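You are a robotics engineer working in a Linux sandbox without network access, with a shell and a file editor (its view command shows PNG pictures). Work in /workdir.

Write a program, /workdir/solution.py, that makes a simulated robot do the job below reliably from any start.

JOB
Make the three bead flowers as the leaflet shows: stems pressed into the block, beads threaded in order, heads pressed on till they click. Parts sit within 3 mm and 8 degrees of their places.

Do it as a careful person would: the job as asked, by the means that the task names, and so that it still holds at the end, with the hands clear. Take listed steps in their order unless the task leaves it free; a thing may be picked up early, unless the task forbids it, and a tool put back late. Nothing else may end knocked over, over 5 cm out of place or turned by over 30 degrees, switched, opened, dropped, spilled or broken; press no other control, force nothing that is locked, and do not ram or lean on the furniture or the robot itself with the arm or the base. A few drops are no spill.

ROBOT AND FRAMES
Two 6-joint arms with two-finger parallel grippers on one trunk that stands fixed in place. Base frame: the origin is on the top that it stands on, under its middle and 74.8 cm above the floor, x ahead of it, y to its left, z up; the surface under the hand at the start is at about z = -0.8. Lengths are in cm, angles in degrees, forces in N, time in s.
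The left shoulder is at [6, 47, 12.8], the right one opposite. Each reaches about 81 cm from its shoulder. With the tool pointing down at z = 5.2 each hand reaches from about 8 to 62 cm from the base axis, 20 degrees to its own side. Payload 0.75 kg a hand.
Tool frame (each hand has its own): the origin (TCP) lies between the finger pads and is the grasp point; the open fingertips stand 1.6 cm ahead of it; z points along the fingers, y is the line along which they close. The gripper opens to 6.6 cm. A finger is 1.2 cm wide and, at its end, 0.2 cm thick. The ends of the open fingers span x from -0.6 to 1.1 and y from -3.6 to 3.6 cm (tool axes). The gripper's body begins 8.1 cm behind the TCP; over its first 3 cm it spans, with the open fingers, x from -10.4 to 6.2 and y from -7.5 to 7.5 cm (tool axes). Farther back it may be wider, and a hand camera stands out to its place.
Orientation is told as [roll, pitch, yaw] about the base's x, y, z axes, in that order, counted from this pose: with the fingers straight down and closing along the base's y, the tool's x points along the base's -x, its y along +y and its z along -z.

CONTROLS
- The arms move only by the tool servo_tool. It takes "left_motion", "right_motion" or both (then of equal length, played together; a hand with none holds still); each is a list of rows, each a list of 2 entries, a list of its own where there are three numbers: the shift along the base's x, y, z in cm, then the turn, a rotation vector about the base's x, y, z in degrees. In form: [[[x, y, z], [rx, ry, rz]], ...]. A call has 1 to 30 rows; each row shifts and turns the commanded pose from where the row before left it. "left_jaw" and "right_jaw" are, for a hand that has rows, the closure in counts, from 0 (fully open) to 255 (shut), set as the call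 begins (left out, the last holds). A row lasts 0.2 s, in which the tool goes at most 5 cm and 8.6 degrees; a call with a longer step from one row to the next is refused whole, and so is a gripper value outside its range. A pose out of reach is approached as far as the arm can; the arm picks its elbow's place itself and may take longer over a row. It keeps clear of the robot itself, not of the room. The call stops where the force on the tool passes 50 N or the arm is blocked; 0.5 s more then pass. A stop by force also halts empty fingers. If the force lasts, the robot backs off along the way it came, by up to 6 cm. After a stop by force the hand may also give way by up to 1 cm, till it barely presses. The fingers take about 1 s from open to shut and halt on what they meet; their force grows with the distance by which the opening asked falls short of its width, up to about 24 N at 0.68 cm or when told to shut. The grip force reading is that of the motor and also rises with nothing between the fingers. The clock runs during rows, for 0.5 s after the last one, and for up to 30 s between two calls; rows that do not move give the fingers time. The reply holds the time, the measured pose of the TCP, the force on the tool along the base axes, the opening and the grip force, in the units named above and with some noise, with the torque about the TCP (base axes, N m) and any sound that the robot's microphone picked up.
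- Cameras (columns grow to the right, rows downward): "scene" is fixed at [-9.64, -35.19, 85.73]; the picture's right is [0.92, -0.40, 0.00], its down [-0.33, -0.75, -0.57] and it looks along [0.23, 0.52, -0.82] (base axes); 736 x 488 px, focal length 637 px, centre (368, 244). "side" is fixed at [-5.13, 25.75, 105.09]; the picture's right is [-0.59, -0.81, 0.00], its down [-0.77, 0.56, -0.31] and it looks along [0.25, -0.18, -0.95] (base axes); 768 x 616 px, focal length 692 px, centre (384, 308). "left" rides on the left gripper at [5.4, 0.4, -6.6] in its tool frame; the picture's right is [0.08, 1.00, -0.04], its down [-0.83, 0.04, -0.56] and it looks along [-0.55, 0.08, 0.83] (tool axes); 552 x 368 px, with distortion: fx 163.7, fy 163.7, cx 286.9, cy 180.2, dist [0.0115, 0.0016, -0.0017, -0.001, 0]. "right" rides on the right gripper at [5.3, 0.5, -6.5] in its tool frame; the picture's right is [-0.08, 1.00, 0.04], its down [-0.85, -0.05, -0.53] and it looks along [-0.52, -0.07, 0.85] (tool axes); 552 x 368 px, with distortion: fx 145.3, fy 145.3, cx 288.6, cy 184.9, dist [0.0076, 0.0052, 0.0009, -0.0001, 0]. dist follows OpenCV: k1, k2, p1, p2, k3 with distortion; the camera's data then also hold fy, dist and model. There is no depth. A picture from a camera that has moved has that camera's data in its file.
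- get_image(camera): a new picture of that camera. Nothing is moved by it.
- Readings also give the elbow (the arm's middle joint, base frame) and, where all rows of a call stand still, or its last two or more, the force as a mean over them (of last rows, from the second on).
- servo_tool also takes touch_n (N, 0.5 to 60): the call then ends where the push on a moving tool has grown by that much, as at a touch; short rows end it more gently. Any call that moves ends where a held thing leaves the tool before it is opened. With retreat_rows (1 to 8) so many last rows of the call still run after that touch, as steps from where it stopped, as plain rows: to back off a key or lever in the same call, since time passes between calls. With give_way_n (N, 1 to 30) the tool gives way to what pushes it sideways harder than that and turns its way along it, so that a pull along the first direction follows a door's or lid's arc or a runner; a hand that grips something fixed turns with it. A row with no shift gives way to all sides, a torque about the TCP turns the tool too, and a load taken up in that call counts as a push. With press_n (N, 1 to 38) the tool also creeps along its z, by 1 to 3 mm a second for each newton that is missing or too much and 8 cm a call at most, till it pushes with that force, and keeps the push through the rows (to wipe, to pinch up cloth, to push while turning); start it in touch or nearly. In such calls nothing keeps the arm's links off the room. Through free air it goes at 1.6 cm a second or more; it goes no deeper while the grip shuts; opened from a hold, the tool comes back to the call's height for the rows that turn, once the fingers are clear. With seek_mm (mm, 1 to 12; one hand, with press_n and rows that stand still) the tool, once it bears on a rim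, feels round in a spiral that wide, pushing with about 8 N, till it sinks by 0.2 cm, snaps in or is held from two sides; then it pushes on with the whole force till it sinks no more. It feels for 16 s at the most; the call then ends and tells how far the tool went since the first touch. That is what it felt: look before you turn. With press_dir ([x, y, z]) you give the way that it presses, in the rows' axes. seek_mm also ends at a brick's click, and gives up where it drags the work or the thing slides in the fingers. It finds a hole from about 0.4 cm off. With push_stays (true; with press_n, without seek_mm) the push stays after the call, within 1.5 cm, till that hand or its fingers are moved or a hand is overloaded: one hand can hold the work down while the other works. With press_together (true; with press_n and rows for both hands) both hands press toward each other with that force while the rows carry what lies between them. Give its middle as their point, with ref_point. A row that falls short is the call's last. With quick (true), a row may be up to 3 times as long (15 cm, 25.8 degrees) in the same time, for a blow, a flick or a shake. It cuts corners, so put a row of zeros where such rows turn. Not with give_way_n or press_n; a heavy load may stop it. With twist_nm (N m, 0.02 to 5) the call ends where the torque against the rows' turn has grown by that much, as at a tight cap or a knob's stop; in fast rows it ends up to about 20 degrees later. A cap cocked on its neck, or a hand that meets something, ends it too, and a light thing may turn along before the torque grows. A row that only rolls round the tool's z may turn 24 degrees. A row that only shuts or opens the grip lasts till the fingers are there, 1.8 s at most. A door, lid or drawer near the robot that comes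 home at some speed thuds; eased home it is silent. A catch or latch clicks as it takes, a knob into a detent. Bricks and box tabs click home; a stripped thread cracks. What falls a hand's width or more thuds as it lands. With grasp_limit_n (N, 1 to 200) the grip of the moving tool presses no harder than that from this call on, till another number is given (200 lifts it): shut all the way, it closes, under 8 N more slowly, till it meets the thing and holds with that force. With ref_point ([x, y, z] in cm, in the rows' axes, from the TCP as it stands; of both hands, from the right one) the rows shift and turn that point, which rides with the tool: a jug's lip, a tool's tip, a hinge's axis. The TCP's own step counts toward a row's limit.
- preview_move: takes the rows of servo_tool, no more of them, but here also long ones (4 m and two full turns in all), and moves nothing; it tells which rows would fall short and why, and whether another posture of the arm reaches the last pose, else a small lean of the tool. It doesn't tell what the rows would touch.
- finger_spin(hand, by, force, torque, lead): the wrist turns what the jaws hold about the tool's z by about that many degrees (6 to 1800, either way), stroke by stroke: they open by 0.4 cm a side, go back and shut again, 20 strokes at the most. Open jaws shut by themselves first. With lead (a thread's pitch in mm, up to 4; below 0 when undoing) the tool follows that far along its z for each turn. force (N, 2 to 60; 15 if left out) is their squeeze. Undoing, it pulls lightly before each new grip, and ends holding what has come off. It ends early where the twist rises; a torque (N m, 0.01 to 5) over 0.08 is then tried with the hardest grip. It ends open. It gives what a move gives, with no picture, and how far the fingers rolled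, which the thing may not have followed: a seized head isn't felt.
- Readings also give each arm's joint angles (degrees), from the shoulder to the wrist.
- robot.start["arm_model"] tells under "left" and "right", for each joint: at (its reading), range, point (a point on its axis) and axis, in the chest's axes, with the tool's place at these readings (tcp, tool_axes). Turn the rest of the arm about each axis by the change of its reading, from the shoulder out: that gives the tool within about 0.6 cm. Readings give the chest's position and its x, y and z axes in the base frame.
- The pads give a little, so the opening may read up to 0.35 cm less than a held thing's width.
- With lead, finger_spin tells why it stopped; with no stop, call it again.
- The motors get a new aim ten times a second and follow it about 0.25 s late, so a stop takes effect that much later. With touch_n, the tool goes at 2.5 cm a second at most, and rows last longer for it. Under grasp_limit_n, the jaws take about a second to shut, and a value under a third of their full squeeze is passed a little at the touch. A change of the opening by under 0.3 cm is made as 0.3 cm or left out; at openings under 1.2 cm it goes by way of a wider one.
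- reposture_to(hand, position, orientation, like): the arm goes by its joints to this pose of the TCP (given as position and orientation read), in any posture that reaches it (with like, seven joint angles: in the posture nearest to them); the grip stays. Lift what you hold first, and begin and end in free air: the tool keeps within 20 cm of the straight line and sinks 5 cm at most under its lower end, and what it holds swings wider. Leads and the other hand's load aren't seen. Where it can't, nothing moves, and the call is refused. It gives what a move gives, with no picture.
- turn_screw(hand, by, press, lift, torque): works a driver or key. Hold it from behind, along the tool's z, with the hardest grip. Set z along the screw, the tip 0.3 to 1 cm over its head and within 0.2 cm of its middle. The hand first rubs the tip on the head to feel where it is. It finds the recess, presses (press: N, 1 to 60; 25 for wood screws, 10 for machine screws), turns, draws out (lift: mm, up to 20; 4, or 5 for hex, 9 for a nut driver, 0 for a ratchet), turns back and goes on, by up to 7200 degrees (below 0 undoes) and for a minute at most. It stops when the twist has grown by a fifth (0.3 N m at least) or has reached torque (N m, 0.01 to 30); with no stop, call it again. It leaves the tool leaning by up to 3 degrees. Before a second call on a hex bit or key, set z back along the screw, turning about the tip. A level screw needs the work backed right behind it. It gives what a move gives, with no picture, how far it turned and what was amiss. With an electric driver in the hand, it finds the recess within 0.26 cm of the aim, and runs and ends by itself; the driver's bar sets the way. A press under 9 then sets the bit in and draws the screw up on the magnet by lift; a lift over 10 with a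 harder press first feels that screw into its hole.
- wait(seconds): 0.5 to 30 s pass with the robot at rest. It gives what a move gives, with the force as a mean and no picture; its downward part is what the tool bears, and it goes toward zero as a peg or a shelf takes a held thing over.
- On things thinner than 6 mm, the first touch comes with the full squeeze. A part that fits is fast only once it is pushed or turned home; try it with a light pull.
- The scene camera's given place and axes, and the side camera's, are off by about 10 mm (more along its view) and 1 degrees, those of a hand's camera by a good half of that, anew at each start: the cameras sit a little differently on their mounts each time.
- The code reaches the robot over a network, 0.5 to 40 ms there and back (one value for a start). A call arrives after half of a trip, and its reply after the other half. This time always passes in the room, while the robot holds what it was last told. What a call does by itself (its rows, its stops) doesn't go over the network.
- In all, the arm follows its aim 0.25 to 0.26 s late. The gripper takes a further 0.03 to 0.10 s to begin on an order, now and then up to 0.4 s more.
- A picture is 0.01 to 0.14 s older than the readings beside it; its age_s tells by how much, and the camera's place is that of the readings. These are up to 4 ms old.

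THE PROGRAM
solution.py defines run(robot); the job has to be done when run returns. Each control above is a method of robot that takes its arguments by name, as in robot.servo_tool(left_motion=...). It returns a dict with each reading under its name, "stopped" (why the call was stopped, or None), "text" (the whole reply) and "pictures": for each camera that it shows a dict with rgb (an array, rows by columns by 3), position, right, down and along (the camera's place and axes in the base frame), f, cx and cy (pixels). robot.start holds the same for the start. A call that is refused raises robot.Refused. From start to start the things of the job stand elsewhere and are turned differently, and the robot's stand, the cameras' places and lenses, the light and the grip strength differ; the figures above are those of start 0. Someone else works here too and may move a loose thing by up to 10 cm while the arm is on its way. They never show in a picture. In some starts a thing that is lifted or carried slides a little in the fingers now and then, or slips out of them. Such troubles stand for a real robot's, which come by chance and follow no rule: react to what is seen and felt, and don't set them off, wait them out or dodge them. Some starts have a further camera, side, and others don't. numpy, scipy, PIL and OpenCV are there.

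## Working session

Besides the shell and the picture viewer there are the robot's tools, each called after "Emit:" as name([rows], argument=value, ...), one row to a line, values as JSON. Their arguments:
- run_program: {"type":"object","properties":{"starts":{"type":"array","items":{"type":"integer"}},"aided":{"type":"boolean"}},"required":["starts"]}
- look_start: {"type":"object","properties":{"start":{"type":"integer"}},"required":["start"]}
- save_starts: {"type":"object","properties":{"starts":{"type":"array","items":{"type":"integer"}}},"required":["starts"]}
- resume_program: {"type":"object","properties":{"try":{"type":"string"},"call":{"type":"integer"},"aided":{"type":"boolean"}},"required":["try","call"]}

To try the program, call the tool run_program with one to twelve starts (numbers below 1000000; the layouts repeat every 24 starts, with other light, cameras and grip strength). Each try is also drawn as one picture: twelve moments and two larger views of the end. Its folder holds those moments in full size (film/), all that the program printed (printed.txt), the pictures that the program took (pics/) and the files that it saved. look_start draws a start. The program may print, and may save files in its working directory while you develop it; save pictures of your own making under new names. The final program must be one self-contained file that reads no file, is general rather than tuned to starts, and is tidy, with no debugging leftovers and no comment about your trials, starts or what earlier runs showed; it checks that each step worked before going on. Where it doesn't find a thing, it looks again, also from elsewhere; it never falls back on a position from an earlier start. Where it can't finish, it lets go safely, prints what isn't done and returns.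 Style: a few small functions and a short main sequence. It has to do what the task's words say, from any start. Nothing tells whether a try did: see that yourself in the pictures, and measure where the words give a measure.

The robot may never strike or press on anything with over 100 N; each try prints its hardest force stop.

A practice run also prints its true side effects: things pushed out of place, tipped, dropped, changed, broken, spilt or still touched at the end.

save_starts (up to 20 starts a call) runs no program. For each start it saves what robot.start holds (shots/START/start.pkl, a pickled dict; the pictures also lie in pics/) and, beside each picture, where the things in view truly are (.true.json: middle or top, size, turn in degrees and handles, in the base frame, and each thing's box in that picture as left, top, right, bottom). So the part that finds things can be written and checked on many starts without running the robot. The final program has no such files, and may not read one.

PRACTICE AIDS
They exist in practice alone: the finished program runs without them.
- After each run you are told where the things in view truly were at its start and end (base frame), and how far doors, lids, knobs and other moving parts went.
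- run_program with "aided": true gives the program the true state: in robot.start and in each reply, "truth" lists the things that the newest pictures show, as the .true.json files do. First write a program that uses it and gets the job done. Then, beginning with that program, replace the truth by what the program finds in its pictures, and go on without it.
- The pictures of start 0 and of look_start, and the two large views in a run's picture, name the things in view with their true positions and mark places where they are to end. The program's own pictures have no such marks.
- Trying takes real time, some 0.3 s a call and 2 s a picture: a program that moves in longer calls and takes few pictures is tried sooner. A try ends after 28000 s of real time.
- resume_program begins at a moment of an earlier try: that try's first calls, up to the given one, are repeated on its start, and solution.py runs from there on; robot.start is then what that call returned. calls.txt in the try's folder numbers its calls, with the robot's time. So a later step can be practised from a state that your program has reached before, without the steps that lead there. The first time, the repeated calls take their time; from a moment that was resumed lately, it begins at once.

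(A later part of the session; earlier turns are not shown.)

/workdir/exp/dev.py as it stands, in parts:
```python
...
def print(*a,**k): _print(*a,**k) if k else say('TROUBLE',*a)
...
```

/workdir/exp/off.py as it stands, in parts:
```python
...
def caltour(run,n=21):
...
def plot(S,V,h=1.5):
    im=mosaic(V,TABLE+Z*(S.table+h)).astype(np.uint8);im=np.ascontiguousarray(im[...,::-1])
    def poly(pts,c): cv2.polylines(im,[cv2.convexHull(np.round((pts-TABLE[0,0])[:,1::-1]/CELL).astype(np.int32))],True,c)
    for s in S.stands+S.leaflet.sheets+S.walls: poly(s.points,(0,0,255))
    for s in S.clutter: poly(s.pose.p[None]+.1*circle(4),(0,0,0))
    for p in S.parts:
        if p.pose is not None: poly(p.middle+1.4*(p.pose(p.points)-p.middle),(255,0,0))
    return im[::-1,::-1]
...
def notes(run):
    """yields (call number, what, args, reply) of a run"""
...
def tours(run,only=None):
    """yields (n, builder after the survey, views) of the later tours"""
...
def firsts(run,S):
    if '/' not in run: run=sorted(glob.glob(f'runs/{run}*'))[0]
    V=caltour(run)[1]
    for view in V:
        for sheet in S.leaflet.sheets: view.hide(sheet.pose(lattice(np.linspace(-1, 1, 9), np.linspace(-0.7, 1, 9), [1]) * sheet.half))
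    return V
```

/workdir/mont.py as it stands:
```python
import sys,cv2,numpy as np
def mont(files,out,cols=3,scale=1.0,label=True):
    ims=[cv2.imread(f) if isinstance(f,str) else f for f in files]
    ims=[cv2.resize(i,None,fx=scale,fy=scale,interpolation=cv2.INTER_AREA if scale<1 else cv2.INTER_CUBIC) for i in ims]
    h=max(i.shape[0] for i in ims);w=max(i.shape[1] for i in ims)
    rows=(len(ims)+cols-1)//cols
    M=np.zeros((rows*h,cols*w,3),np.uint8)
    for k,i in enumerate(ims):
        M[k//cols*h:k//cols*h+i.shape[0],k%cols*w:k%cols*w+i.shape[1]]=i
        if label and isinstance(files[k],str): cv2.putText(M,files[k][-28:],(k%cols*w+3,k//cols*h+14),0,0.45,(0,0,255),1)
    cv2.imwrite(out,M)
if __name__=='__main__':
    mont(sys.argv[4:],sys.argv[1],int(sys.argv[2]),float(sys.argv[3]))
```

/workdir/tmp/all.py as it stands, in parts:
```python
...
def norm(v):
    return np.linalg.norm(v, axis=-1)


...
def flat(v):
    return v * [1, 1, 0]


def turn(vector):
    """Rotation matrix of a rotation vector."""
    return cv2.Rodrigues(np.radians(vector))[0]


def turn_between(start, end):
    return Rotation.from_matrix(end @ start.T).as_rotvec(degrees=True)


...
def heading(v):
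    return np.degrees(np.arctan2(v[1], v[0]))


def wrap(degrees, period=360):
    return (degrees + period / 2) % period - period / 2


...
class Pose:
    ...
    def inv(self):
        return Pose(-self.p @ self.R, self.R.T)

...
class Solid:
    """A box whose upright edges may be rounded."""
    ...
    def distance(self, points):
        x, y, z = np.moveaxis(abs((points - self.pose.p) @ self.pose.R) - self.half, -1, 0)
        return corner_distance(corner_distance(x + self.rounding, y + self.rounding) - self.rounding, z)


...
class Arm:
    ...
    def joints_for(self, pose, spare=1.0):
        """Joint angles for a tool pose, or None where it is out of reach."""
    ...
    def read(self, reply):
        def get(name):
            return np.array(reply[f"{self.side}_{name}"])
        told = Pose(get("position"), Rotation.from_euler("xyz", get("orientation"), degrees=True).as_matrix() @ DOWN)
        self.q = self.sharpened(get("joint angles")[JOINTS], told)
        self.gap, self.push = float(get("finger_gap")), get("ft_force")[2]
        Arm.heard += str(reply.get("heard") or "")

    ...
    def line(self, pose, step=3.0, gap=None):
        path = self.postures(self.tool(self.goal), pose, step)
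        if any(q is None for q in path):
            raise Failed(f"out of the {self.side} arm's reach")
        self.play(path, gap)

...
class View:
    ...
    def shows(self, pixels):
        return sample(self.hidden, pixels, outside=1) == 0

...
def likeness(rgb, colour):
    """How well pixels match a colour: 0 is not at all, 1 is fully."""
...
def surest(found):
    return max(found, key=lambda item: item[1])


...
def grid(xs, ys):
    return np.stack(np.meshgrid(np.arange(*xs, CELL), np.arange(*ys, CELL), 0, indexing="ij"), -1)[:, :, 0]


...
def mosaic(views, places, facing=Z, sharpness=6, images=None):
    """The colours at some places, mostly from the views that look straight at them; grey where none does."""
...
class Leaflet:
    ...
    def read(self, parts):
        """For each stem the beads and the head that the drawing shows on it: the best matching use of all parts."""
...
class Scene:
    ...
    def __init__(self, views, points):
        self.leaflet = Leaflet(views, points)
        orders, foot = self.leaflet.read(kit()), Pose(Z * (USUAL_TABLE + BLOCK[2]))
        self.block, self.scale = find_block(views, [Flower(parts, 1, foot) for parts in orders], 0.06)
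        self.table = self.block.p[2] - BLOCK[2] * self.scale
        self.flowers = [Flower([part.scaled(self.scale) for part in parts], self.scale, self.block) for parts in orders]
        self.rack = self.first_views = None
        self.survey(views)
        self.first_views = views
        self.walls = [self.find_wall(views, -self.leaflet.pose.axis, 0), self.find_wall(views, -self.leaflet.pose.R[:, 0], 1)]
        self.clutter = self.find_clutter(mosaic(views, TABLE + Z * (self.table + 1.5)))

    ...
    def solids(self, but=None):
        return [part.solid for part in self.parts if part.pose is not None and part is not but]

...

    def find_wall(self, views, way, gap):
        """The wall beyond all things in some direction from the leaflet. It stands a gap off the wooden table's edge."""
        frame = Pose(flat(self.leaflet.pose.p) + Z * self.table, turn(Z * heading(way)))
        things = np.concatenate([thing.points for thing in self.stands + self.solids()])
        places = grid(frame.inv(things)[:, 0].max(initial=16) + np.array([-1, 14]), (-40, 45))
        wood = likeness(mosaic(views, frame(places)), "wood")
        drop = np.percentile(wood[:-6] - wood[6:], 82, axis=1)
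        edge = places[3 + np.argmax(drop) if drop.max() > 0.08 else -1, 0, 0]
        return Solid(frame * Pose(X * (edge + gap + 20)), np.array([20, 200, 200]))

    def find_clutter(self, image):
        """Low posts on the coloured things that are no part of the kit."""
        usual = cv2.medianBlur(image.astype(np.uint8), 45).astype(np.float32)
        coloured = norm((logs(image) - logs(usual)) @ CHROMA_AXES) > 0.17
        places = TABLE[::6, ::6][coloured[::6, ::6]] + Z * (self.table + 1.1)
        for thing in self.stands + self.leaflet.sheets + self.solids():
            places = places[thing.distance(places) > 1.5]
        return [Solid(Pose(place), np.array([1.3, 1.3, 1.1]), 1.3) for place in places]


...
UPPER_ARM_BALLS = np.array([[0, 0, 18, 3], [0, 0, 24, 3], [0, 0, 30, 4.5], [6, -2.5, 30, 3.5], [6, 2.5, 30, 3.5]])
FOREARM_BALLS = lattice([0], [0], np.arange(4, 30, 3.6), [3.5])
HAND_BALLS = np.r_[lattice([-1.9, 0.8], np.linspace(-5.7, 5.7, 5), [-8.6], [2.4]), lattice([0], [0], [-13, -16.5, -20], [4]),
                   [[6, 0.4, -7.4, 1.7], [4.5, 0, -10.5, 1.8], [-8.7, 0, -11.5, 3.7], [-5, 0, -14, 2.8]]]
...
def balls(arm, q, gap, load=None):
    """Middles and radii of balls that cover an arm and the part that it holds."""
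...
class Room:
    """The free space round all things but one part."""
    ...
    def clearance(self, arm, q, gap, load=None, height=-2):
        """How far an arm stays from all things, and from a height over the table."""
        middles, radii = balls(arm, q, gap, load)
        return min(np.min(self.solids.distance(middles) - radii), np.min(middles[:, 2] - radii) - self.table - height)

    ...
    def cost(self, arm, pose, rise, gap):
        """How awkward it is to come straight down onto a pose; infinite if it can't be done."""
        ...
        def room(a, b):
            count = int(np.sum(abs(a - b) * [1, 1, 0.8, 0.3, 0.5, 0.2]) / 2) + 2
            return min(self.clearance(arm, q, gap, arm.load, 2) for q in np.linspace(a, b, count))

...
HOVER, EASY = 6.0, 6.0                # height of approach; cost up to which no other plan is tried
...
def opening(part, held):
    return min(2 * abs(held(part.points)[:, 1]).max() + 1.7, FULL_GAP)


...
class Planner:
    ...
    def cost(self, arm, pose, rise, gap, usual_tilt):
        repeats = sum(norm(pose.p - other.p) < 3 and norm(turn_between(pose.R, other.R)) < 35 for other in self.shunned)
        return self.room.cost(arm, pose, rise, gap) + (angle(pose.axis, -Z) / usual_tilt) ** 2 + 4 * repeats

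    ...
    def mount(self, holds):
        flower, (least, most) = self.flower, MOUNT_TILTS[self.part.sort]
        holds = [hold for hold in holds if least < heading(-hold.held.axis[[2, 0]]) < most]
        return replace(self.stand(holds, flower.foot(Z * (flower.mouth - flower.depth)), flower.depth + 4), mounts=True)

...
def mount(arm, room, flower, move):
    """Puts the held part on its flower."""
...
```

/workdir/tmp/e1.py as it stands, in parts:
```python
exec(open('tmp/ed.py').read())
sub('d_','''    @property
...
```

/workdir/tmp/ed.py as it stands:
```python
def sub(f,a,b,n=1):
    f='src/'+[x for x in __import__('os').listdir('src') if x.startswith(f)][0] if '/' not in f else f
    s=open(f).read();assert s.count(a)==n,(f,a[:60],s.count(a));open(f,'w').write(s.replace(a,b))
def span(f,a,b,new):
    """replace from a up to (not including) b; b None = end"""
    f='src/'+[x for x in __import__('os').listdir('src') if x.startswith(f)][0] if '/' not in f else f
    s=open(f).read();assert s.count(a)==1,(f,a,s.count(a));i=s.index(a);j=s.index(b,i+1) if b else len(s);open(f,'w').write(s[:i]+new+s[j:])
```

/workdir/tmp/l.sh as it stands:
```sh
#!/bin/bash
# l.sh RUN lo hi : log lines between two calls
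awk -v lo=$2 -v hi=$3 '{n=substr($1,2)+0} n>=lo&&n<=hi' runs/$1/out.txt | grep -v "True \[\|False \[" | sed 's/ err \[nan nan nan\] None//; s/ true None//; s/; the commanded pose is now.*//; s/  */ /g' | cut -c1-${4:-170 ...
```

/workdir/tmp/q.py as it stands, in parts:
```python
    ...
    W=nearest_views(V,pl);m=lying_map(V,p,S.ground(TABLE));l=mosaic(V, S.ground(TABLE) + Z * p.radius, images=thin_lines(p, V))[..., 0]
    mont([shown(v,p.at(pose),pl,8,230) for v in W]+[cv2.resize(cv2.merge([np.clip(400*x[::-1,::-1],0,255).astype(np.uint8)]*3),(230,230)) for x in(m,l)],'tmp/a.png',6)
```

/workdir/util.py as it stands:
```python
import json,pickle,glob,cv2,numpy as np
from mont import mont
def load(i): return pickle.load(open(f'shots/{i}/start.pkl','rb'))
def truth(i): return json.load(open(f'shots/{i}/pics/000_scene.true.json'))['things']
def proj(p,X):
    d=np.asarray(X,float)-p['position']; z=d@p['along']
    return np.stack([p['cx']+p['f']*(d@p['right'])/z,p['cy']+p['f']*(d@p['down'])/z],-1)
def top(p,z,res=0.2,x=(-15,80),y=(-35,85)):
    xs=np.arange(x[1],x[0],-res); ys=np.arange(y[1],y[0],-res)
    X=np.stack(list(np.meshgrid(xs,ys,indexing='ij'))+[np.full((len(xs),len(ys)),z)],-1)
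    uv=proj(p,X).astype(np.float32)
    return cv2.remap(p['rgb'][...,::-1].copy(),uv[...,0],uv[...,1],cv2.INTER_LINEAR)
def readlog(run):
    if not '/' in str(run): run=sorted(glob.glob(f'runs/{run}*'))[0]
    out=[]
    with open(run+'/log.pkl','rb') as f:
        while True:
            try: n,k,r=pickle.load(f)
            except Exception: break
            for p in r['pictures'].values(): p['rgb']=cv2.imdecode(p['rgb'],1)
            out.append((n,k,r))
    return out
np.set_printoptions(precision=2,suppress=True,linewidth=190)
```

View /workdir/runs/034_start137/film.png

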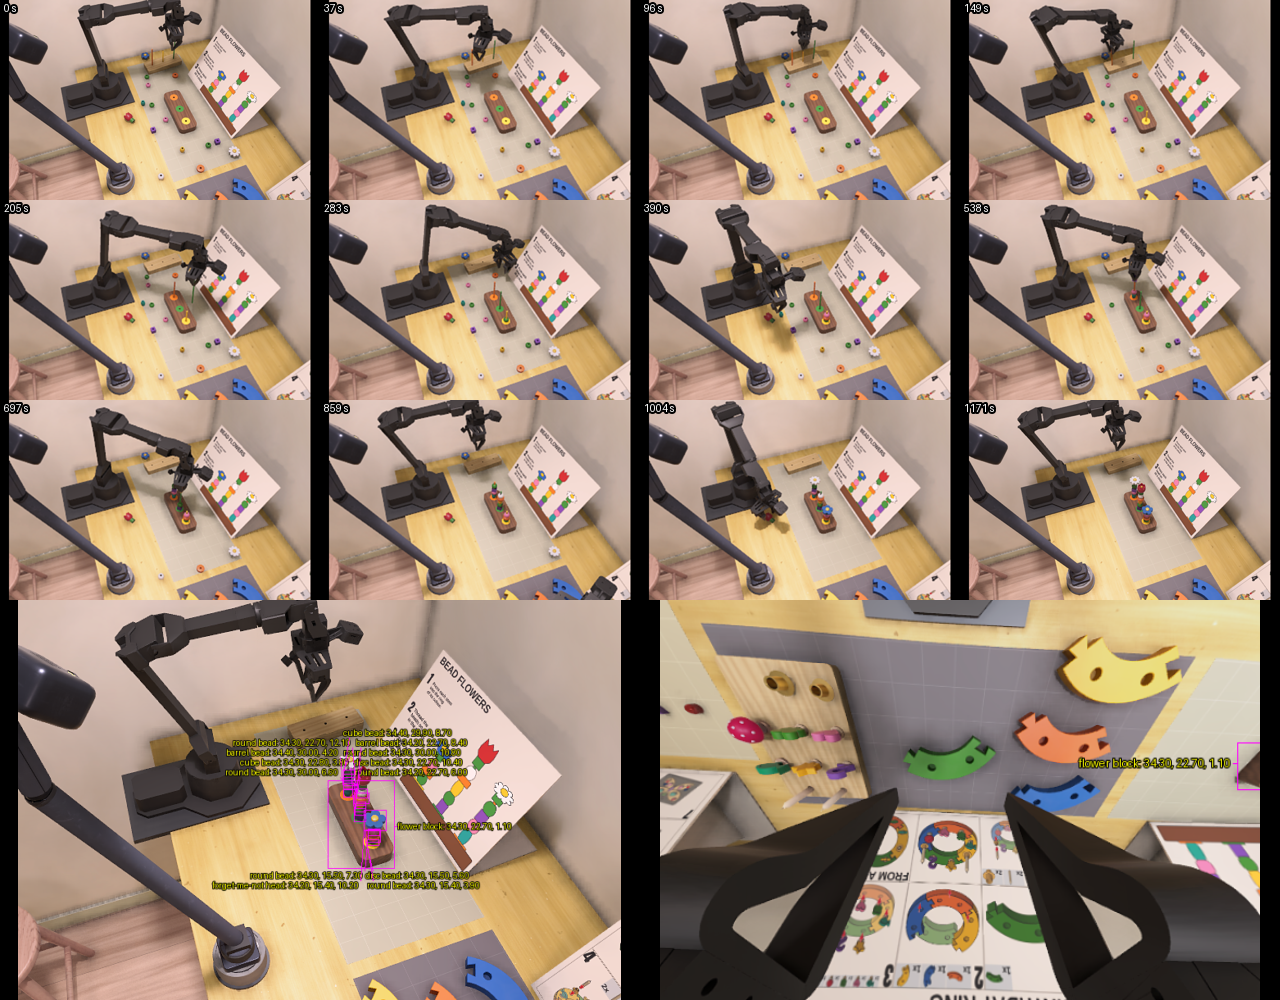

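```bash
cd /workdir && export OMP_NUM_THREADS=1 OPENBLAS_NUM_THREADS=1; cat > tmp/end.py <<'E'
"""end.py RUN: the block in the last film frame of each try"""
import sys;sys.path.insert(0,'.')
from util import *
ims=[]
for d in sorted(glob.glob(f'runs/{sys.argv[1]}_*')):
    n=int(d.split('start')[1]);im=cv2.imread(sorted(glob.glob(d+'/film/*'))[-1]);c=load(n%24)['pictures']['scene'];b=np.array(truth(n%24)[0]['centre'])+[0,0,7]-c['position']
    k=640/c['rgb'].shape[1];u,v=np.array([b@c['right'],b@c['down']])/(b@c['along'])*c['f']*400/c['rgb'].shape[0]+[320,200]
    im=cv2.resize(cv2.getRectSubPix(im,(150,150),(u,v)),(330,330),interpolation=cv2.INTER_CUBIC);cv2.putText(im,str(n),(2,16),0,.6,(0,0,255),2);ims.append(im)
mont(ims,'tmp/a.png',4)
E
python tmp/end.py 034; sh tmp/l.sh 034_start137 940 1119 | grep -v "press\|probe\|other"; sh tmp/l.sh 034_start126 815 1040| grep -v "press\|probe\|other";  sh tmp/l.sh 034_start131 440 497
```

```text
[945 966s] grip miss [-0.2 -0.05 -0.09] gap 4.45 4.64 push 2.90
[954 976s] hold 3 mid [ 0.08 -0.04 -0.05] turn [0.5 0.3 0.7] cert 0.91
[954 976s] column [ 0. 0.03 -0.01] lean [-0.3 0.1] share 0.70 [0.9 0. 0.2 1. 0.6]
[960 981s] OVER (0, 0) col [-0.01 0. ] miss [0.04 0.05 0.27]
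[965 985s] !! ['heard: snap']
[966 986s] in [ 0.02 -0.08 0.06] push 1.60 gap 4.45
[968 988s] MOVE red head left shift 9.96 [10.7 27.18 2.08] 0 -> [12.64 19.24 1.86] 0
[976 1001s] see 3 moved [0.02 0.07 0.04] lean 78.83 cert 0.74
[982 1007s] grip miss [-0.08 -0.03 -0.09] gap 3.40 3.44 push 6.50
[985 1010s] hold 1 mid [-0.07 0.03 0.05] turn [0.1 0.5 0.8] cert 0.65
[990 1014s] put [-0.06 0.04 0.25] push 17.40 gap 3.40
[992 1017s] MOVE red head left shift 10.05 [12.37 19.69 1.87] 30 -> [12.64 18.68 2.74] -47
[999 1024s] see 3 moved [0.89 0.4 0.21] lean 78.63 cert 0.72
[1003 1029s] TROUBLE Trouble with the red head: out of the left arm's reach
[1055 1092s] block 0.77
[1055 1092s] red head [14.5 17.14 0.6 ] 78.82 0.84 0.78
[1055 1092s] SCENE scale 1.04 table -0.73 missing [] lying ['red head'] [5, 6, 6]
[1055 1092s] MOVE red head left shift 13.63 [13.11 20.51 1.9 ] -20 -> [ 8.29 14.5 3.09] 59
[1064 1113s] see 3 moved [-0.01 0.02 0.12] lean 80.08 cert 0.83
[1070 1120s] grip miss [-0.03 -0.03 -0.06] gap 3.40 3.44 push 4.10
[1073 1124s] hold 1 mid [ 0.01 -0.05 -0.04] turn [ 0.5 0.7 -0.8] cert 0.61
[1078 1129s] put [ 0.03 -0.01 0.27] push 11.60 gap 3.40
[1080 1132s] MOVE red head left mount 1.50 [ 8.03 14.72 3.24] 0 -> [34.02 22.67 17.23] 0
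[1088 1141s] see 3 moved [-0.08 0.13 -0.02] lean 0.46 cert 0.63
[1094 1148s] grip miss [-0.07 0.04 -0.08] gap 3.40 3.44 push 3.90
[1102 1155s] hold 3 mid [ 0.02 -0.02 0.03] turn [1.3 0.2 0. ] cert 0.35
[1102 1155s] column [-0.07 0.01 0.1 ] lean [-0.2 -0.1] share 0.80 [0.8 0. 0.7 1. 0.6]
[1108 1160s] OVER (0, 0) col [-0.04 -0.03] miss [-0.03 -0.08 0.28]
[1114 1165s] !! ['heard: snap']
[1115 1166s] in [ 0.05 0.05 -0.36] push -1.80 gap 3.40
[1117 1168s] TROUBLE The three flowers are made.
[1119 1171s] real time 1395.53 cpu 119.30
[818 826s] see 3 moved [-0.04 0.02 0.07] lean 0.10 cert 0.91
[824 836s] grip miss [-0.14 0.06 -0.12] gap 4.51 4.52 push 2.00
[825 838s] !! ['stopped: stopped in row 6 (left hand): the held thing left the tool
[825 838s] TROUBLE Trouble with the blue head: stopped in row 6 (left hand): the held thing left the tool
[875 897s] block 0.73
[875 897s] blue head [44.95 25.9 -0.29] 0.01 0.35 0.64
[875 897s] blue head [43.54 27.32 0.38] 49.38 0.73 0.37
[875 897s] SCENE scale 1.06 table -0.38 missing [] lying ['blue head', 'red head'] [4, 6, 5]
[875 897s] MOVE blue head left shift 7.35 [44.55 26.36 2.6 ] 10 -> [36.9 35.34 2.13] -39
[883 937s] see 3 moved [ 0.04 -0.04 0.16] lean 49.22 cert 0.61
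[883 937s] TROUBLE Trouble with the blue head: out of the left arm's reach
[933 1003s] block 0.73
[933 1003s] blue head [44.93 25.81 0.04] 0.04 0.41 0.72
[933 1003s] blue head [43.59 27.42 0.42] 50.21 0.73 0.37
[933 1003s] SCENE scale 1.06 table -0.38 missing [] lying ['blue head', 'red head'] [4, 6, 5]
[933 1003s] MOVE blue head left shift 11.53 [44.67 26.27 2.62] 20 -> [37.19 36.03 2.25] -30
[941 1038s] see 3 moved [ 0.02 -0.07 0.18] lean 47.02 cert 0.59
[941 1038s] TROUBLE Trouble with the blue head: out of the left arm's reach
[989 1104s] block 0.70
[989 1104s] blue head [45. 25.84 -0.28] 0.02 0.37 0.65
[989 1104s] blue head [43.59 27.39 0.36] 49.64 0.71 0.34
[989 1104s] SCENE scale 1.06 table -0.38 missing [] lying ['blue head', 'red head'] [4, 6, 5]
[989 1104s] MOVE blue head left shift 12.82 [44.93 26.1 2.53] 0 -> [36.95 36.01 2.44] 50
[997 1139s] see 3 moved [-0.12 -0.03 0.28] lean 49.02 cert 0.51
[1003 1148s] grip miss [-0.03 -0.02 0. ] gap 4.52 4.66 push 1.40
[1007 1155s] hold 1 mid [-0. 0.04 0.21] turn [-8.4 1.8 -4.8] cert 0.67
[1012 1160s] put [-0.01 -0.1 0.06] push 4.50 gap 4.52
[1014 1163s] MOVE blue head left mount 1.51 [36.78 35.89 2.51] 0 -> [36.29 13.96 11.87] 0
[1021 1172s] see 3 moved [-0.08 -0.06 0.04] lean 0.38 cert 0.92
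[1027 1181s] grip miss [-0. -0.02 -0.01] gap 4.52 4.53 push 3.80
[1035 1189s] hold 3 mid [ 0.06 -0. 0.32] turn [-0.7 0.7 3.6] cert 0.94
[1035 1189s] column [ 0.03 -0.01 0.13] lean [0.2 0. ] share 0.81 [0.9 0. 0.8 0.9 0.5]
[440 438s] in [ 0.12 -0. 0.11] push 1.90 gap 2.30
[448 445s] sits 3 moved [-0.04 -0.06 0.03] lean 0.14 cert 0.82
[448 445s] TROUBLE Trouble with the purple bead: no way to get at the purple bead
[496 509s] block 0.82
[496 509s] purple bead [53.36 -0.84 -0.85] 0.02 0.70 0.71
[496 509s] SCENE scale 1.03 table -0.83 missing [] lying ['red head'] [4, 1, 3]
[496 509s] MOVE purple bead right mount 11.11 [52.95 -1.14 1.26] 40 -> [29.96 12.88 12.75] 40
```

View /workdir/tmp/a.png

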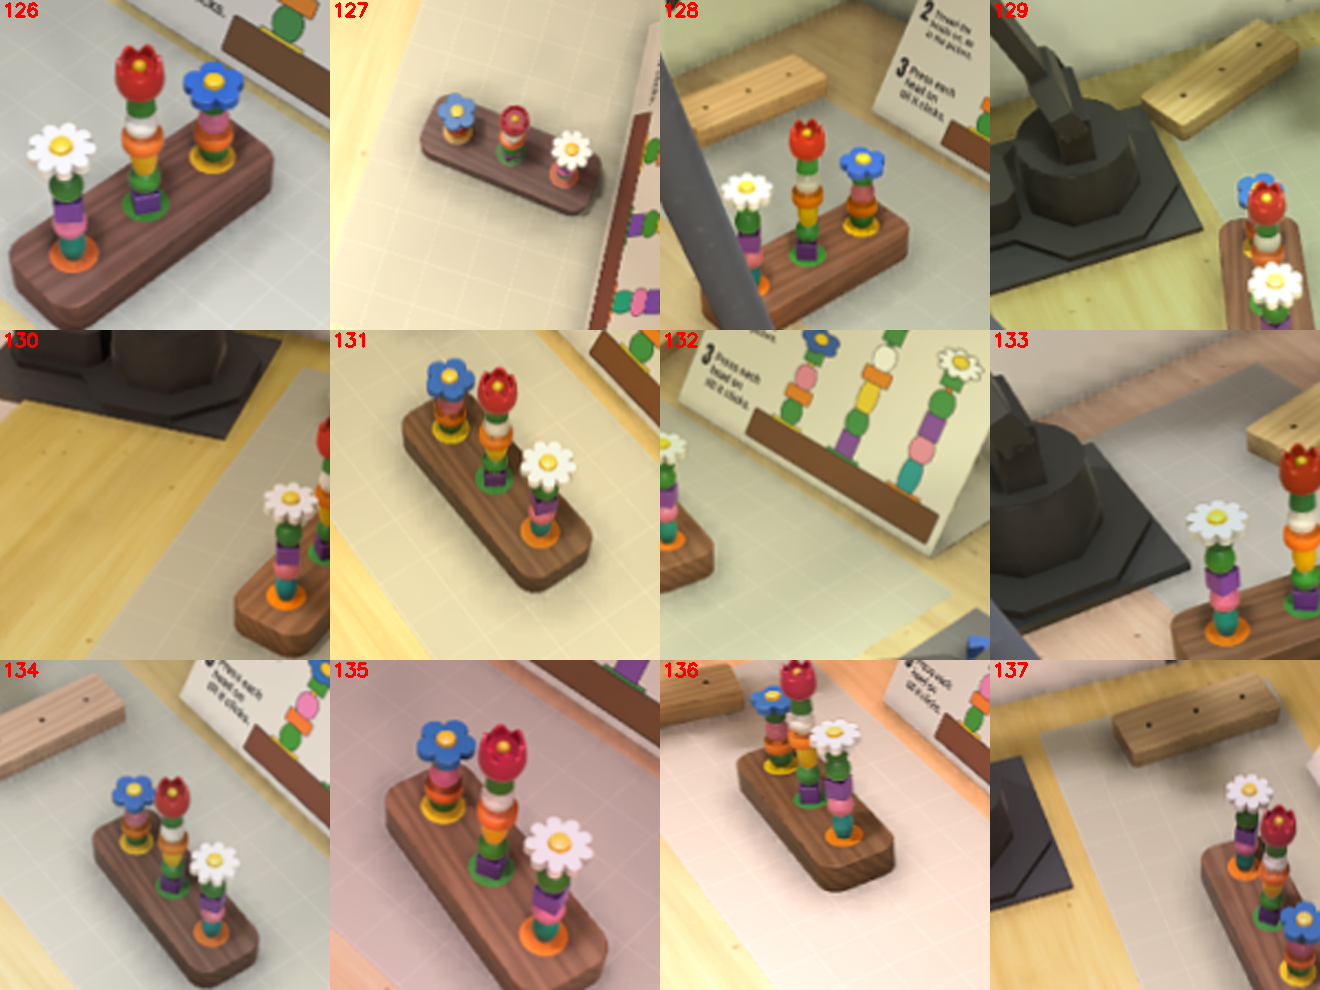

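```bash
cd /workdir && export OMP_NUM_THREADS=1 OPENBLAS_NUM_THREADS=1; cat > tmp/q.py <<'E'
exec(open('exp/off.py').read())
np.set_printoptions(precision=2,suppress=True)
for run in sorted(glob.glob('runs/034_*')):
    for n,w,get,L in notes(run):
        if w=='move': g=get
        if w=='see':
            p,V,pose,c=get()
            if c<.25: continue
            B,_,m=g();S=B.scene;part=min([x for x in S.loose if x.pose],key=lambda x:norm(x.pose.p-p.pose.p));room=Room(S,B.arms,part)
            gr=pose*p.pose.inv*m.grasp;gap=opening(p,m.held);c0,c1=[room.cost(m.arm,x,HOVER,gap) for x in(m.grasp,gr)];t=turn_between(m.grasp.R,gr.R)
            if c1>c0+3 or norm(t)>12:
                q=m.arm.joints_for(gr,0);print(run[-3:],n,p,gr.p-m.grasp.p,t,'%.1f %.1f'%(c0,c1),m.arm.joints_for(m.grasp).round(0),q is not None and round(room.clearance(m.arm,q,gap),2))
ims=[]
for n,B,V in tours('034_start137',[869]): ims.append(plot(B.scene,V,0))
for n,B,V in tours('034_start131',[496]): ims.append(plot(B.scene,V,0))
L=next(notes('034_start137'))[3]
for k in(813,815): ims.append(cv2.resize(cv2.imdecode(L[k][2]['pictures']['left']['rgb'],1)[...,::-1],ims[0].shape[1::-1]))
mont(ims,'tmp/a.png',2)
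E
python tmp/q.py
```

```text
126 883 blue head [-0.03 -0.13  0.16] [ 4.29 -3.92 10.39] 2.0 inf [ 29.  30.  86.  -3.  73. 167.] False
126 941 blue head [-0.07 -0.12  0.18] [ 2.45 -6.2  19.18] 2.5 inf [ 31.  37.  76.  -5.  86. 165.] False
137 999 red head [0.9  0.43 0.21] [-1.19 -0.33 -6.22] 1.1 inf [ 85. -10. 153. -54.  14.  74.] False
```

View /workdir/tmp/a.png

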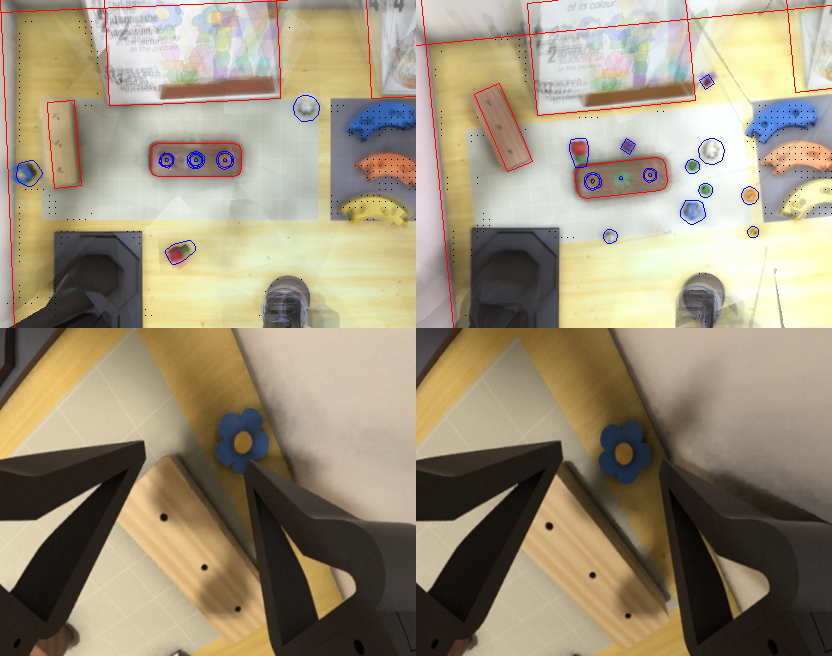

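```bash
cd /workdir && export OMP_NUM_THREADS=1 OPENBLAS_NUM_THREADS=1; cat > tmp/q.py <<'E'
exec(open('exp/off.py').read())
np.set_printoptions(precision=2,suppress=True)
for run in sorted(glob.glob('runs/03[0134]_*')):
    try:
        n,w,get,L=next(notes(run));B=get()[0];S=B.scene;S.walls
    except Exception as e: continue
    out=[]
    for k,(nm,kw,r) in enumerate(L):
        if nm=='servo_tool':
            a=B.arms['left_motion' not in kw];a.read(r);m,rad=balls(a,a.joints,a.gap)
            for j,s in enumerate(S.walls+S.leaflet.sheets):
                d=s.distance(m)-rad
                if d.min()<(1 if j<2 else .5): out.append('%d w%d b%d %.2f F%.0f'%(k,j,d.argmin(),d.min(),np.array(r[a.side+'_ft_force'])@s.pose.R[:,0]))
    if out: print(run[5:],len(out),'; '.join(out[:26]))
print(len(UPPER_ARM_BALLS),len(FOREARM_BALLS),len(HAND_BALLS))
E
python tmp/q.py; sed -n '/class Leaflet/,$p' src/e_survey.py
```

```text
030_start91 11 382 w0 b17 0.37 F-9; 385 w0 b17 0.36 F-9; 387 w0 b17 0.30 F1; 388 w0 b17 0.26 F1; 389 w0 b17 0.29 F1; 390 w0 b17 0.32 F1; 391 w0 b17 0.30 F-0; 392 w0 b17 0.42 F-2; 393 w0 b17 0.47 F1; 436 w2 b13 0.48 F-0; 502 w1 b2 0.99 F0
031_start100 9 488 w1 b26 0.86 F0; 493 w1 b26 0.80 F-1; 495 w1 b26 0.69 F1; 496 w1 b26 0.75 F1; 497 w1 b26 0.72 F-1; 498 w1 b26 0.73 F0; 499 w1 b26 0.75 F0; 500 w1 b26 0.69 F-0; 501 w1 b26 0.82 F-0
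031_start101 7 710 w0 b13 0.82 F1; 711 w0 b13 0.82 F0; 712 w0 b13 0.80 F1; 713 w0 b13 0.83 F1; 714 w0 b13 0.79 F1; 715 w0 b13 0.82 F-1; 716 w0 b13 0.88 F-0
031_start102 2 48 w1 b22 0.82 F-0; 53 w1 b22 0.98 F1
031_start103 1 1153 w1 b28 0.99 F-0
031_start107 1 462 w2 b33 0.34 F1
031_start119 1 51 w1 b17 0.82 F0
031_start97 9 311 w1 b26 0.84 F-1; 316 w1 b26 0.79 F-1; 318 w1 b26 0.79 F-0; 319 w1 b26 0.79 F-1; 320 w1 b26 0.84 F0; 321 w1 b26 0.86 F-1; 322 w1 b26 0.87 F0; 323 w1 b26 0.89 F-0; 324 w1 b26 0.87 F-0
033_start123 1 1327 w1 b2 0.88 F-4
034_start126 1 54 w1 b22 0.99 F-1
034_start127 1 254 w1 b2 0.53 F-0
034_start131 8 282 w1 b22 0.90 F1; 284 w1 b22 0.89 F-0; 285 w1 b22 0.92 F1; 286 w1 b22 0.95 F1; 287 w1 b22 0.97 F1; 288 w1 b22 0.94 F1; 507 w2 b33 0.45 F-0; 508 w2 b33 0.44 F5
5 8 17
class Leaflet:
    """The leaflet seen flat, measured by the brown block drawn on it. It and the sheet beside it stand before a wall."""

    def __init__(self, views, points):
        points = points[(points[:, 2] > 3.5) & (norm(points) < 110)]
        self.pose = leaflet_plane(points[points[:, 1] > -15])
        self.page = grid((-25, 38), (0, 35))
        image = mosaic(views, self.pose(self.page), self.pose.axis, 3)
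        paper = np.median(image[norm(self.page - [5, 14, 0]) < 11], 0)
        self.image = image * paper.mean() / paper
        brown = (likeness(self.image, "brown") > 0.3) & (self.image.mean(2) < 0.75 * paper.mean())
        labels, count = ndimage.label(ndimage.binary_opening(brown & (abs(self.page[..., 1] - 3.5) < 2.5), np.ones((24, 6))))
        if not count:
            raise Failed("the leaflet was not found")
        block = self.page[labels == 1 + np.argmax(np.bincount(labels.ravel())[1:])]
        self.corner, width = np.array([block[:, 0].min(), np.percentile(block[:, 1], 97)]), np.ptp(block[:, 0])
        self.zoom = width / BLOCK[0]
        spans = [(*self.corner[0] + width * np.array([-0.44, 1.05]), 0)]
        beside = [(x, z) for x, _, z in self.pose.inv(points) if x > spans[0][1] + 12 and abs(z) < 8]
        if len(beside) > 5:
            left = np.percentile(beside, 2, axis=0)[0]
            spans.append((left - 4, left + 45, np.median(beside, 0)[1]))
        self.spans = spans  #DEV
        self.sheets = [Solid(self.pose * Pose(np.array([(left + right) / 2, 0.52 * width, forth - 8])),
                             np.array([(right - left) / 2, 0.54 * width, 8])) for left, right, forth in spans]

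    def read(self, parts):
        """For each stem the beads and the head that the drawing shows on it: the best matching use of all parts."""
        likes = {part.colour: np.sqrt(likeness(self.image, part.colour)) for part in parts}

        def match(part, column, below):
            height = sum(other.height + 0.12 for other in below) + part.waist + 0.25
            spots = lattice([-0.7, 0, 0.7], np.linspace(-0.6, 0.6, 4) * min(part.waist, 1)) + [4 + 7 * column, height]
            cells = (self.corner + self.zoom * spots - self.page[0, 0, :2]) / CELL
            return sample(likes[part.colour], cells[:, ::-1]).mean()

        beams = [(0, [])]
        for column, (_, count) in enumerate(STEMS.values()):
            for level, sort in enumerate(["bead"] * count + ["head"]):
                beams = [(score + match(part, column, used[len(used) - level:]), used + [part]) for score, used in beams
                         for part in {p.colour: p for p in parts if p.sort == sort and p not in used}.values()]
                beams = sorted(beams, key=lambda beam: -beam[0])[:60]
        self.scores = beams[0][0], beams[1][0]  #DEV
        if beams[0][0] < beams[1][0] + 0.08:
            raise Failed("the leaflet could not be read")
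        order = iter(beams[0][1])
        return [[stem] + list(itertools.islice(order, STEMS[stem.colour][1] + 1)) for stem in parts[:3]]
```

```bash
cd /workdir && export OMP_NUM_THREADS=1 OPENBLAS_NUM_THREADS=1; cat > tmp/q.py <<'E'
exec(open('exp/off.py').read())
np.set_printoptions(precision=2,suppress=True)
n,w,get,L=next(notes('034_start137'));B=get()[0];S=B.scene;a=B.arms[0]
for k in [*range(809,820),*range(870,886)]:
    nm,kw,r=L[k]
    if nm=='servo_tool' and 'left_motion' in kw:
        a.read(r);m,rad=balls(a,a.joints,a.gap);d=S.walls[1].distance(m)-rad;e=S.rack.distance(m)-rad
        print(k,a.pose.p,d.argmin(),d.min().round(2),e.argmin(),e.min().round(2),r['left_ft_force'],r['left_wrist_torque'],a.gap,r['text'][-0:0])
print(S.walls[1].pose.R[:,0],S.walls[1].pose.p,a.offsets,a.mount.p,a.told_mount.p)
A,V,T,P=caltour('runs/034_start137')
im=mosaic(V,grid((0,60),(45,75))+Z*S.table).astype(np.uint8)[...,::-1];im=cv2.resize(im,None,fx=4,fy=4)
pts=S.walls[1].pose(np.array([[-20,-60,0],[-20,60,0]]))
cv2.line(im,*[(int((p[1]-45)*16),int(p[0]*16)) for p in pts],(0,0,255));cv2.imwrite('tmp/a.png',np.rot90(im))
E
python tmp/q.py
```

```text
809 [31.62 63.58  7.56] 22 1.42 40 4.59 [3.0, -6.1, 3.2] [0.54, -0.03, -0.18] 6.38 
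810 [34.79 62.93  6.64] 22 2.19 40 3.3 [-4.2, -2.2, -0.2] [0.04, -0.01, -0.1] 6.42 
812 [29.94 60.62  6.61] 22 4.26 40 2.72 [3.7, 2.7, -1.1] [-0.06, 0.01, -0.03] 6.42 
814 [30.82 63.52  6.47] 22 1.33 40 3.76 [-8.0, -10.1, 1.9] [0.82, -0.5, -0.19] 6.33 
816 [31.59 63.58  3.45] 22 1.43 42 1.99 [1.1, -8.3, 6.3] [0.74, -0.09, -0.38] 6.33 
817 [31.43 63.75  3.24] 22 1.52 42 1.96 [1.6, -10.9, 8.1] [0.92, -0.22, -0.39] 6.3 
818 [31.36 63.7   3.23] 22 1.57 42 1.89 [0.0, -11.5, 9.4] [1.06, -0.29, -0.46] 6.45 
819 [31.05 63.77  9.12] 38 1.54 40 6.12 [0.4, -1.3, -2.8] [0.02, -0.09, 0.02] 6.6 
871 [30.34 63.95  7.74] 26 1.65 30 5.53 [0.5, -1.2, 1.3] [-0.06, 0.02, 0.06] 6.6 
872 [30.48 60.04  7.11] 26 5.61 30 3.21 [3.1, 3.4, -0.7] [0.01, -0.01, -0.03] 6.6 
874 [26.51 64.16  6.93] 26 1.3 30 5.41 [3.7, 0.7, 0.5] [-0.01, 0.0, 0.04] 6.6 
876 [30.08 63.99  6.55] 26 1.61 30 4.76 [-1.7, -0.5, 0.6] [-0.02, -0.02, -0.04] 6.6 
878 [30.27 64.03  3.53] 26 1.56 33 2.73 [1.0, 1.4, 2.4] [0.0, 0.05, -0.04] 6.6 
879 [30.35 64.15  2.9 ] 26 1.47 33 2.19 [-1.5, -0.4, 0.8] [-0.01, -0.07, -0.05] 6.6 
880 [30.36 64.09  2.55] 26 1.56 33 1.83 [0.6, 1.8, 2.4] [-0.03, 0.05, 0.0] 6.6 
881 [30.33 64.04  2.17] 26 1.61 33 1.48 [0.6, 1.1, 1.6] [0.0, 0.09, -0.01] 6.6 
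882 [30.32 64.02  1.79] 26 1.63 33 1.15 [0.3, 1.1, 2.6] [-0.02, 0.04, -0.03] 6.6 
883 [30.27 63.98  1.71] 26 1.67 33 1.4 [-0.2, 0.4, 4.5] [0.11, 0.17, 0.02] 4.45 
884 [30.07 63.85  7.7 ] 26 1.75 30 5.77 [-0.1, 0.2, -3.3] [0.0, -0.04, 0.04] 4.45 
885 [30.12 63.99 11.67] 26 1.62 30 9.01 [-0.6, 0.2, -2.0] [0.0, -0.01, -0.02] 4.45 
[-0.04  1.    0.  ] [45.82 90.6  -0.73] [ 0.49  0.35  0.24 -2.25  1.51 -6.54] [ 4.6   0.52 -7.02] [ 4.95  0.27 -6.44]
```

View /workdir/tmp/a.png

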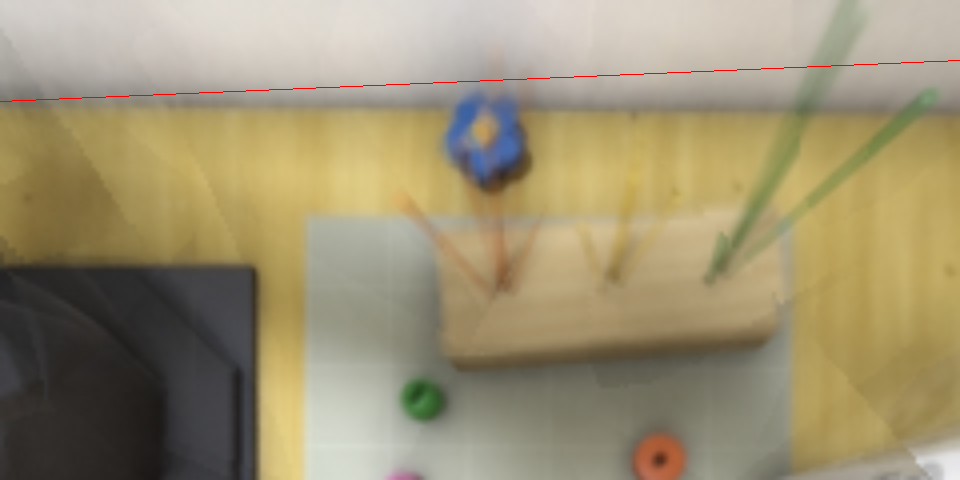

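```bash
cd /workdir && export OMP_NUM_THREADS=1 OPENBLAS_NUM_THREADS=1; python - <<'E'
exec(open('tmp/ed.py').read())
span('f_','''    def find_wall(''','''    def find_clutter(''','''    def find_wall(self, views, yaw):
        """The wall in some direction, at the wooden table's edge beyond all things, and how clearly that edge shows."""
        frame = Pose(flat(self.leaflet.pose.p) + Z * self.table, turn(Z * yaw))
        things = np.array([thing.pose.p for thing in self.stands + self.solids()])
        places = grid(frame.inv(things)[:, 0].max(initial=15) + np.array([-0.5, 19]), (-40, 45))
        wood = likeness(mosaic(views, frame(places)), "wood")
        drop = np.percentile(wood[:-4] - wood[4:], range(40, 91, 5), axis=1).mean(0)
        edge = places[2 + np.argmax(drop) if drop.max() > 0.03 else -1, 0, 0]
        return Solid(frame * Pose(X * (edge + 20.3)), np.array([20, 200, 200])), drop.max()

    def find_walls(self, views):
        """The walls to the left of the leaflet and behind it."""
        left = surest(self.find_wall(views, heading(-self.leaflet.pose.R[:, 0]) + off) for off in range(-5, 6))[0]
        return [self.find_wall(views, heading(left.pose.R[:, 0]) - 90)[0], left]

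''')
span('f_','''        self.walls = [self.find_wall''','''        self.clutter = self''','''        self.walls = self.find_walls(views)
''')
E
cat > tmp/w.py <<'E'
exec(open('exp/off.py').read())
ims=[]
runs={}
for run in sorted(glob.glob('runs/03[0134]_*')): runs[int(run.split('start')[1])%24]=run
for k in sorted(runs)[int(sys.argv[1])::2]:
    run=runs[k];A,V,T,P=caltour(run);S=next(notes(run))[2]()[0].scene;old=S.walls;V=firsts(run,S);t=time.time();S.walls=S.find_walls(V);t=time.time()-t
    c=np.array([30,45,0.]);print(run[5:],'%.1fs'%t,[(round(float(wrap(heading(b.pose.R[:,0])-heading(a.pose.R[:,0]))),1),round(float(b.distance(c)-a.distance(c)),1),round(float(S.find_wall(V,heading(b.pose.R[:,0]))[1]),3)) for a,b in zip(old,S.walls)],flush=True)
    pickle.dump((A,S),open('tmp/lay_%d.pkl'%k,'wb')) if [setattr(a,'robot',None) for a in A] else 0
    im=np.ascontiguousarray(mosaic(V,grid((-10,95),(15,85))+Z*S.table).astype(np.uint8)[...,::-1])
    for w in S.walls: cv2.line(im,*[(int((p[1]-15)*4),int((p[0]+10)*4)) for p in w.pose(np.array([[-20,-90,0],[-20,90,0]]))],(0,0,255))
    cv2.imwrite('tmp/w_%02d.png'%k,cv2.resize(im[::-1,::-1],None,fx=.7,fy=.7,interpolation=cv2.INTER_AREA))
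E
python tmp/w.py 0 & python tmp/w.py 1; wait; python -c "
from util import *
mont([cv2.imread(f) for f in sorted(glob.glob('tmp/w_??.png'))],'tmp/a.png',8)"
```

```text
033_start121 0.7s [(0.0, 0.5, 0.413), (0.0, -0.7, 0.738)]
033_start120 0.7s [(0.0, 0.3, 0.267), (0.0, -0.7, 0.136)]
033_start122 0.7s [(0.0, 0.3, 0.421), (0.0, -0.8, 0.436)]
033_start123 0.7s [(0.0, 0.3, 0.223), (0.0, -0.5, 0.661)]
033_start124 0.7s [(0.0, 0.5, 0.305), (0.0, -0.9, 0.542)]
033_start125 0.7s [(0.0, 0.6, 0.278), (0.0, -0.8, 0.244)]
034_start126 0.7s [(0.0, 0.3, 0.43), (0.0, -0.6, 0.641)]
034_start127 0.7s [(-4.0, 1.8, 0.576), (-4.0, 0.1, 0.737)]
034_start128 0.7s [(2.0, -1.7, 0.346), (2.0, -1.5, 0.38)]
034_start129 0.7s [(0.0, 0.3, 0.334), (0.0, -0.9, 0.582)]
034_start130 0.7s [(-1.0, 0.4, 0.582), (-1.0, -0.7, 1.012)]
034_start131 0.8s [(0.0, 0.3, 0.425), (0.0, -0.7, 0.657)]
034_start132 0.7s [(-1.0, 0.1, 0.115), (-1.0, -0.7, 0.342)]
034_start133 0.8s [(-1.0, 0.1, 0.236), (-1.0, -0.6, 0.272)]
034_start134 0.7s [(0.0, 0.3, 0.476), (0.0, -0.6, 0.652)]
034_start135 0.7s [(1.0, 1.2, 0.271), (1.0, -1.2, 0.676)]
034_start136 0.7s [(0.0, 0.8, 0.438), (0.0, -0.7, 0.712)]
034_start137 0.7s [(-3.0, 0.0, 0.297), (-3.0, -1.8, 0.685)]
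030_start91 0.6s [(0.0, 6.0, 0.413), (0.0, -0.7, 0.541)]
030_start90 0.6s [(-1.0, 4.9, 0.122), (-1.0, -0.7, 0.274)]
030_start93 0.6s [(0.0, 6.7, 0.416), (0.0, -0.7, 0.536)]
030_start92 0.6s [(1.0, 2.4, 0.338), (1.0, -0.9, 0.689)]
031_start118 0.7s [(-4.0, -0.3, 0.323), (-4.0, -1.9, 0.652)]
031_start119 0.6s [(-1.0, 0.2, 0.412), (-1.0, 0.1, 0.595)]
```

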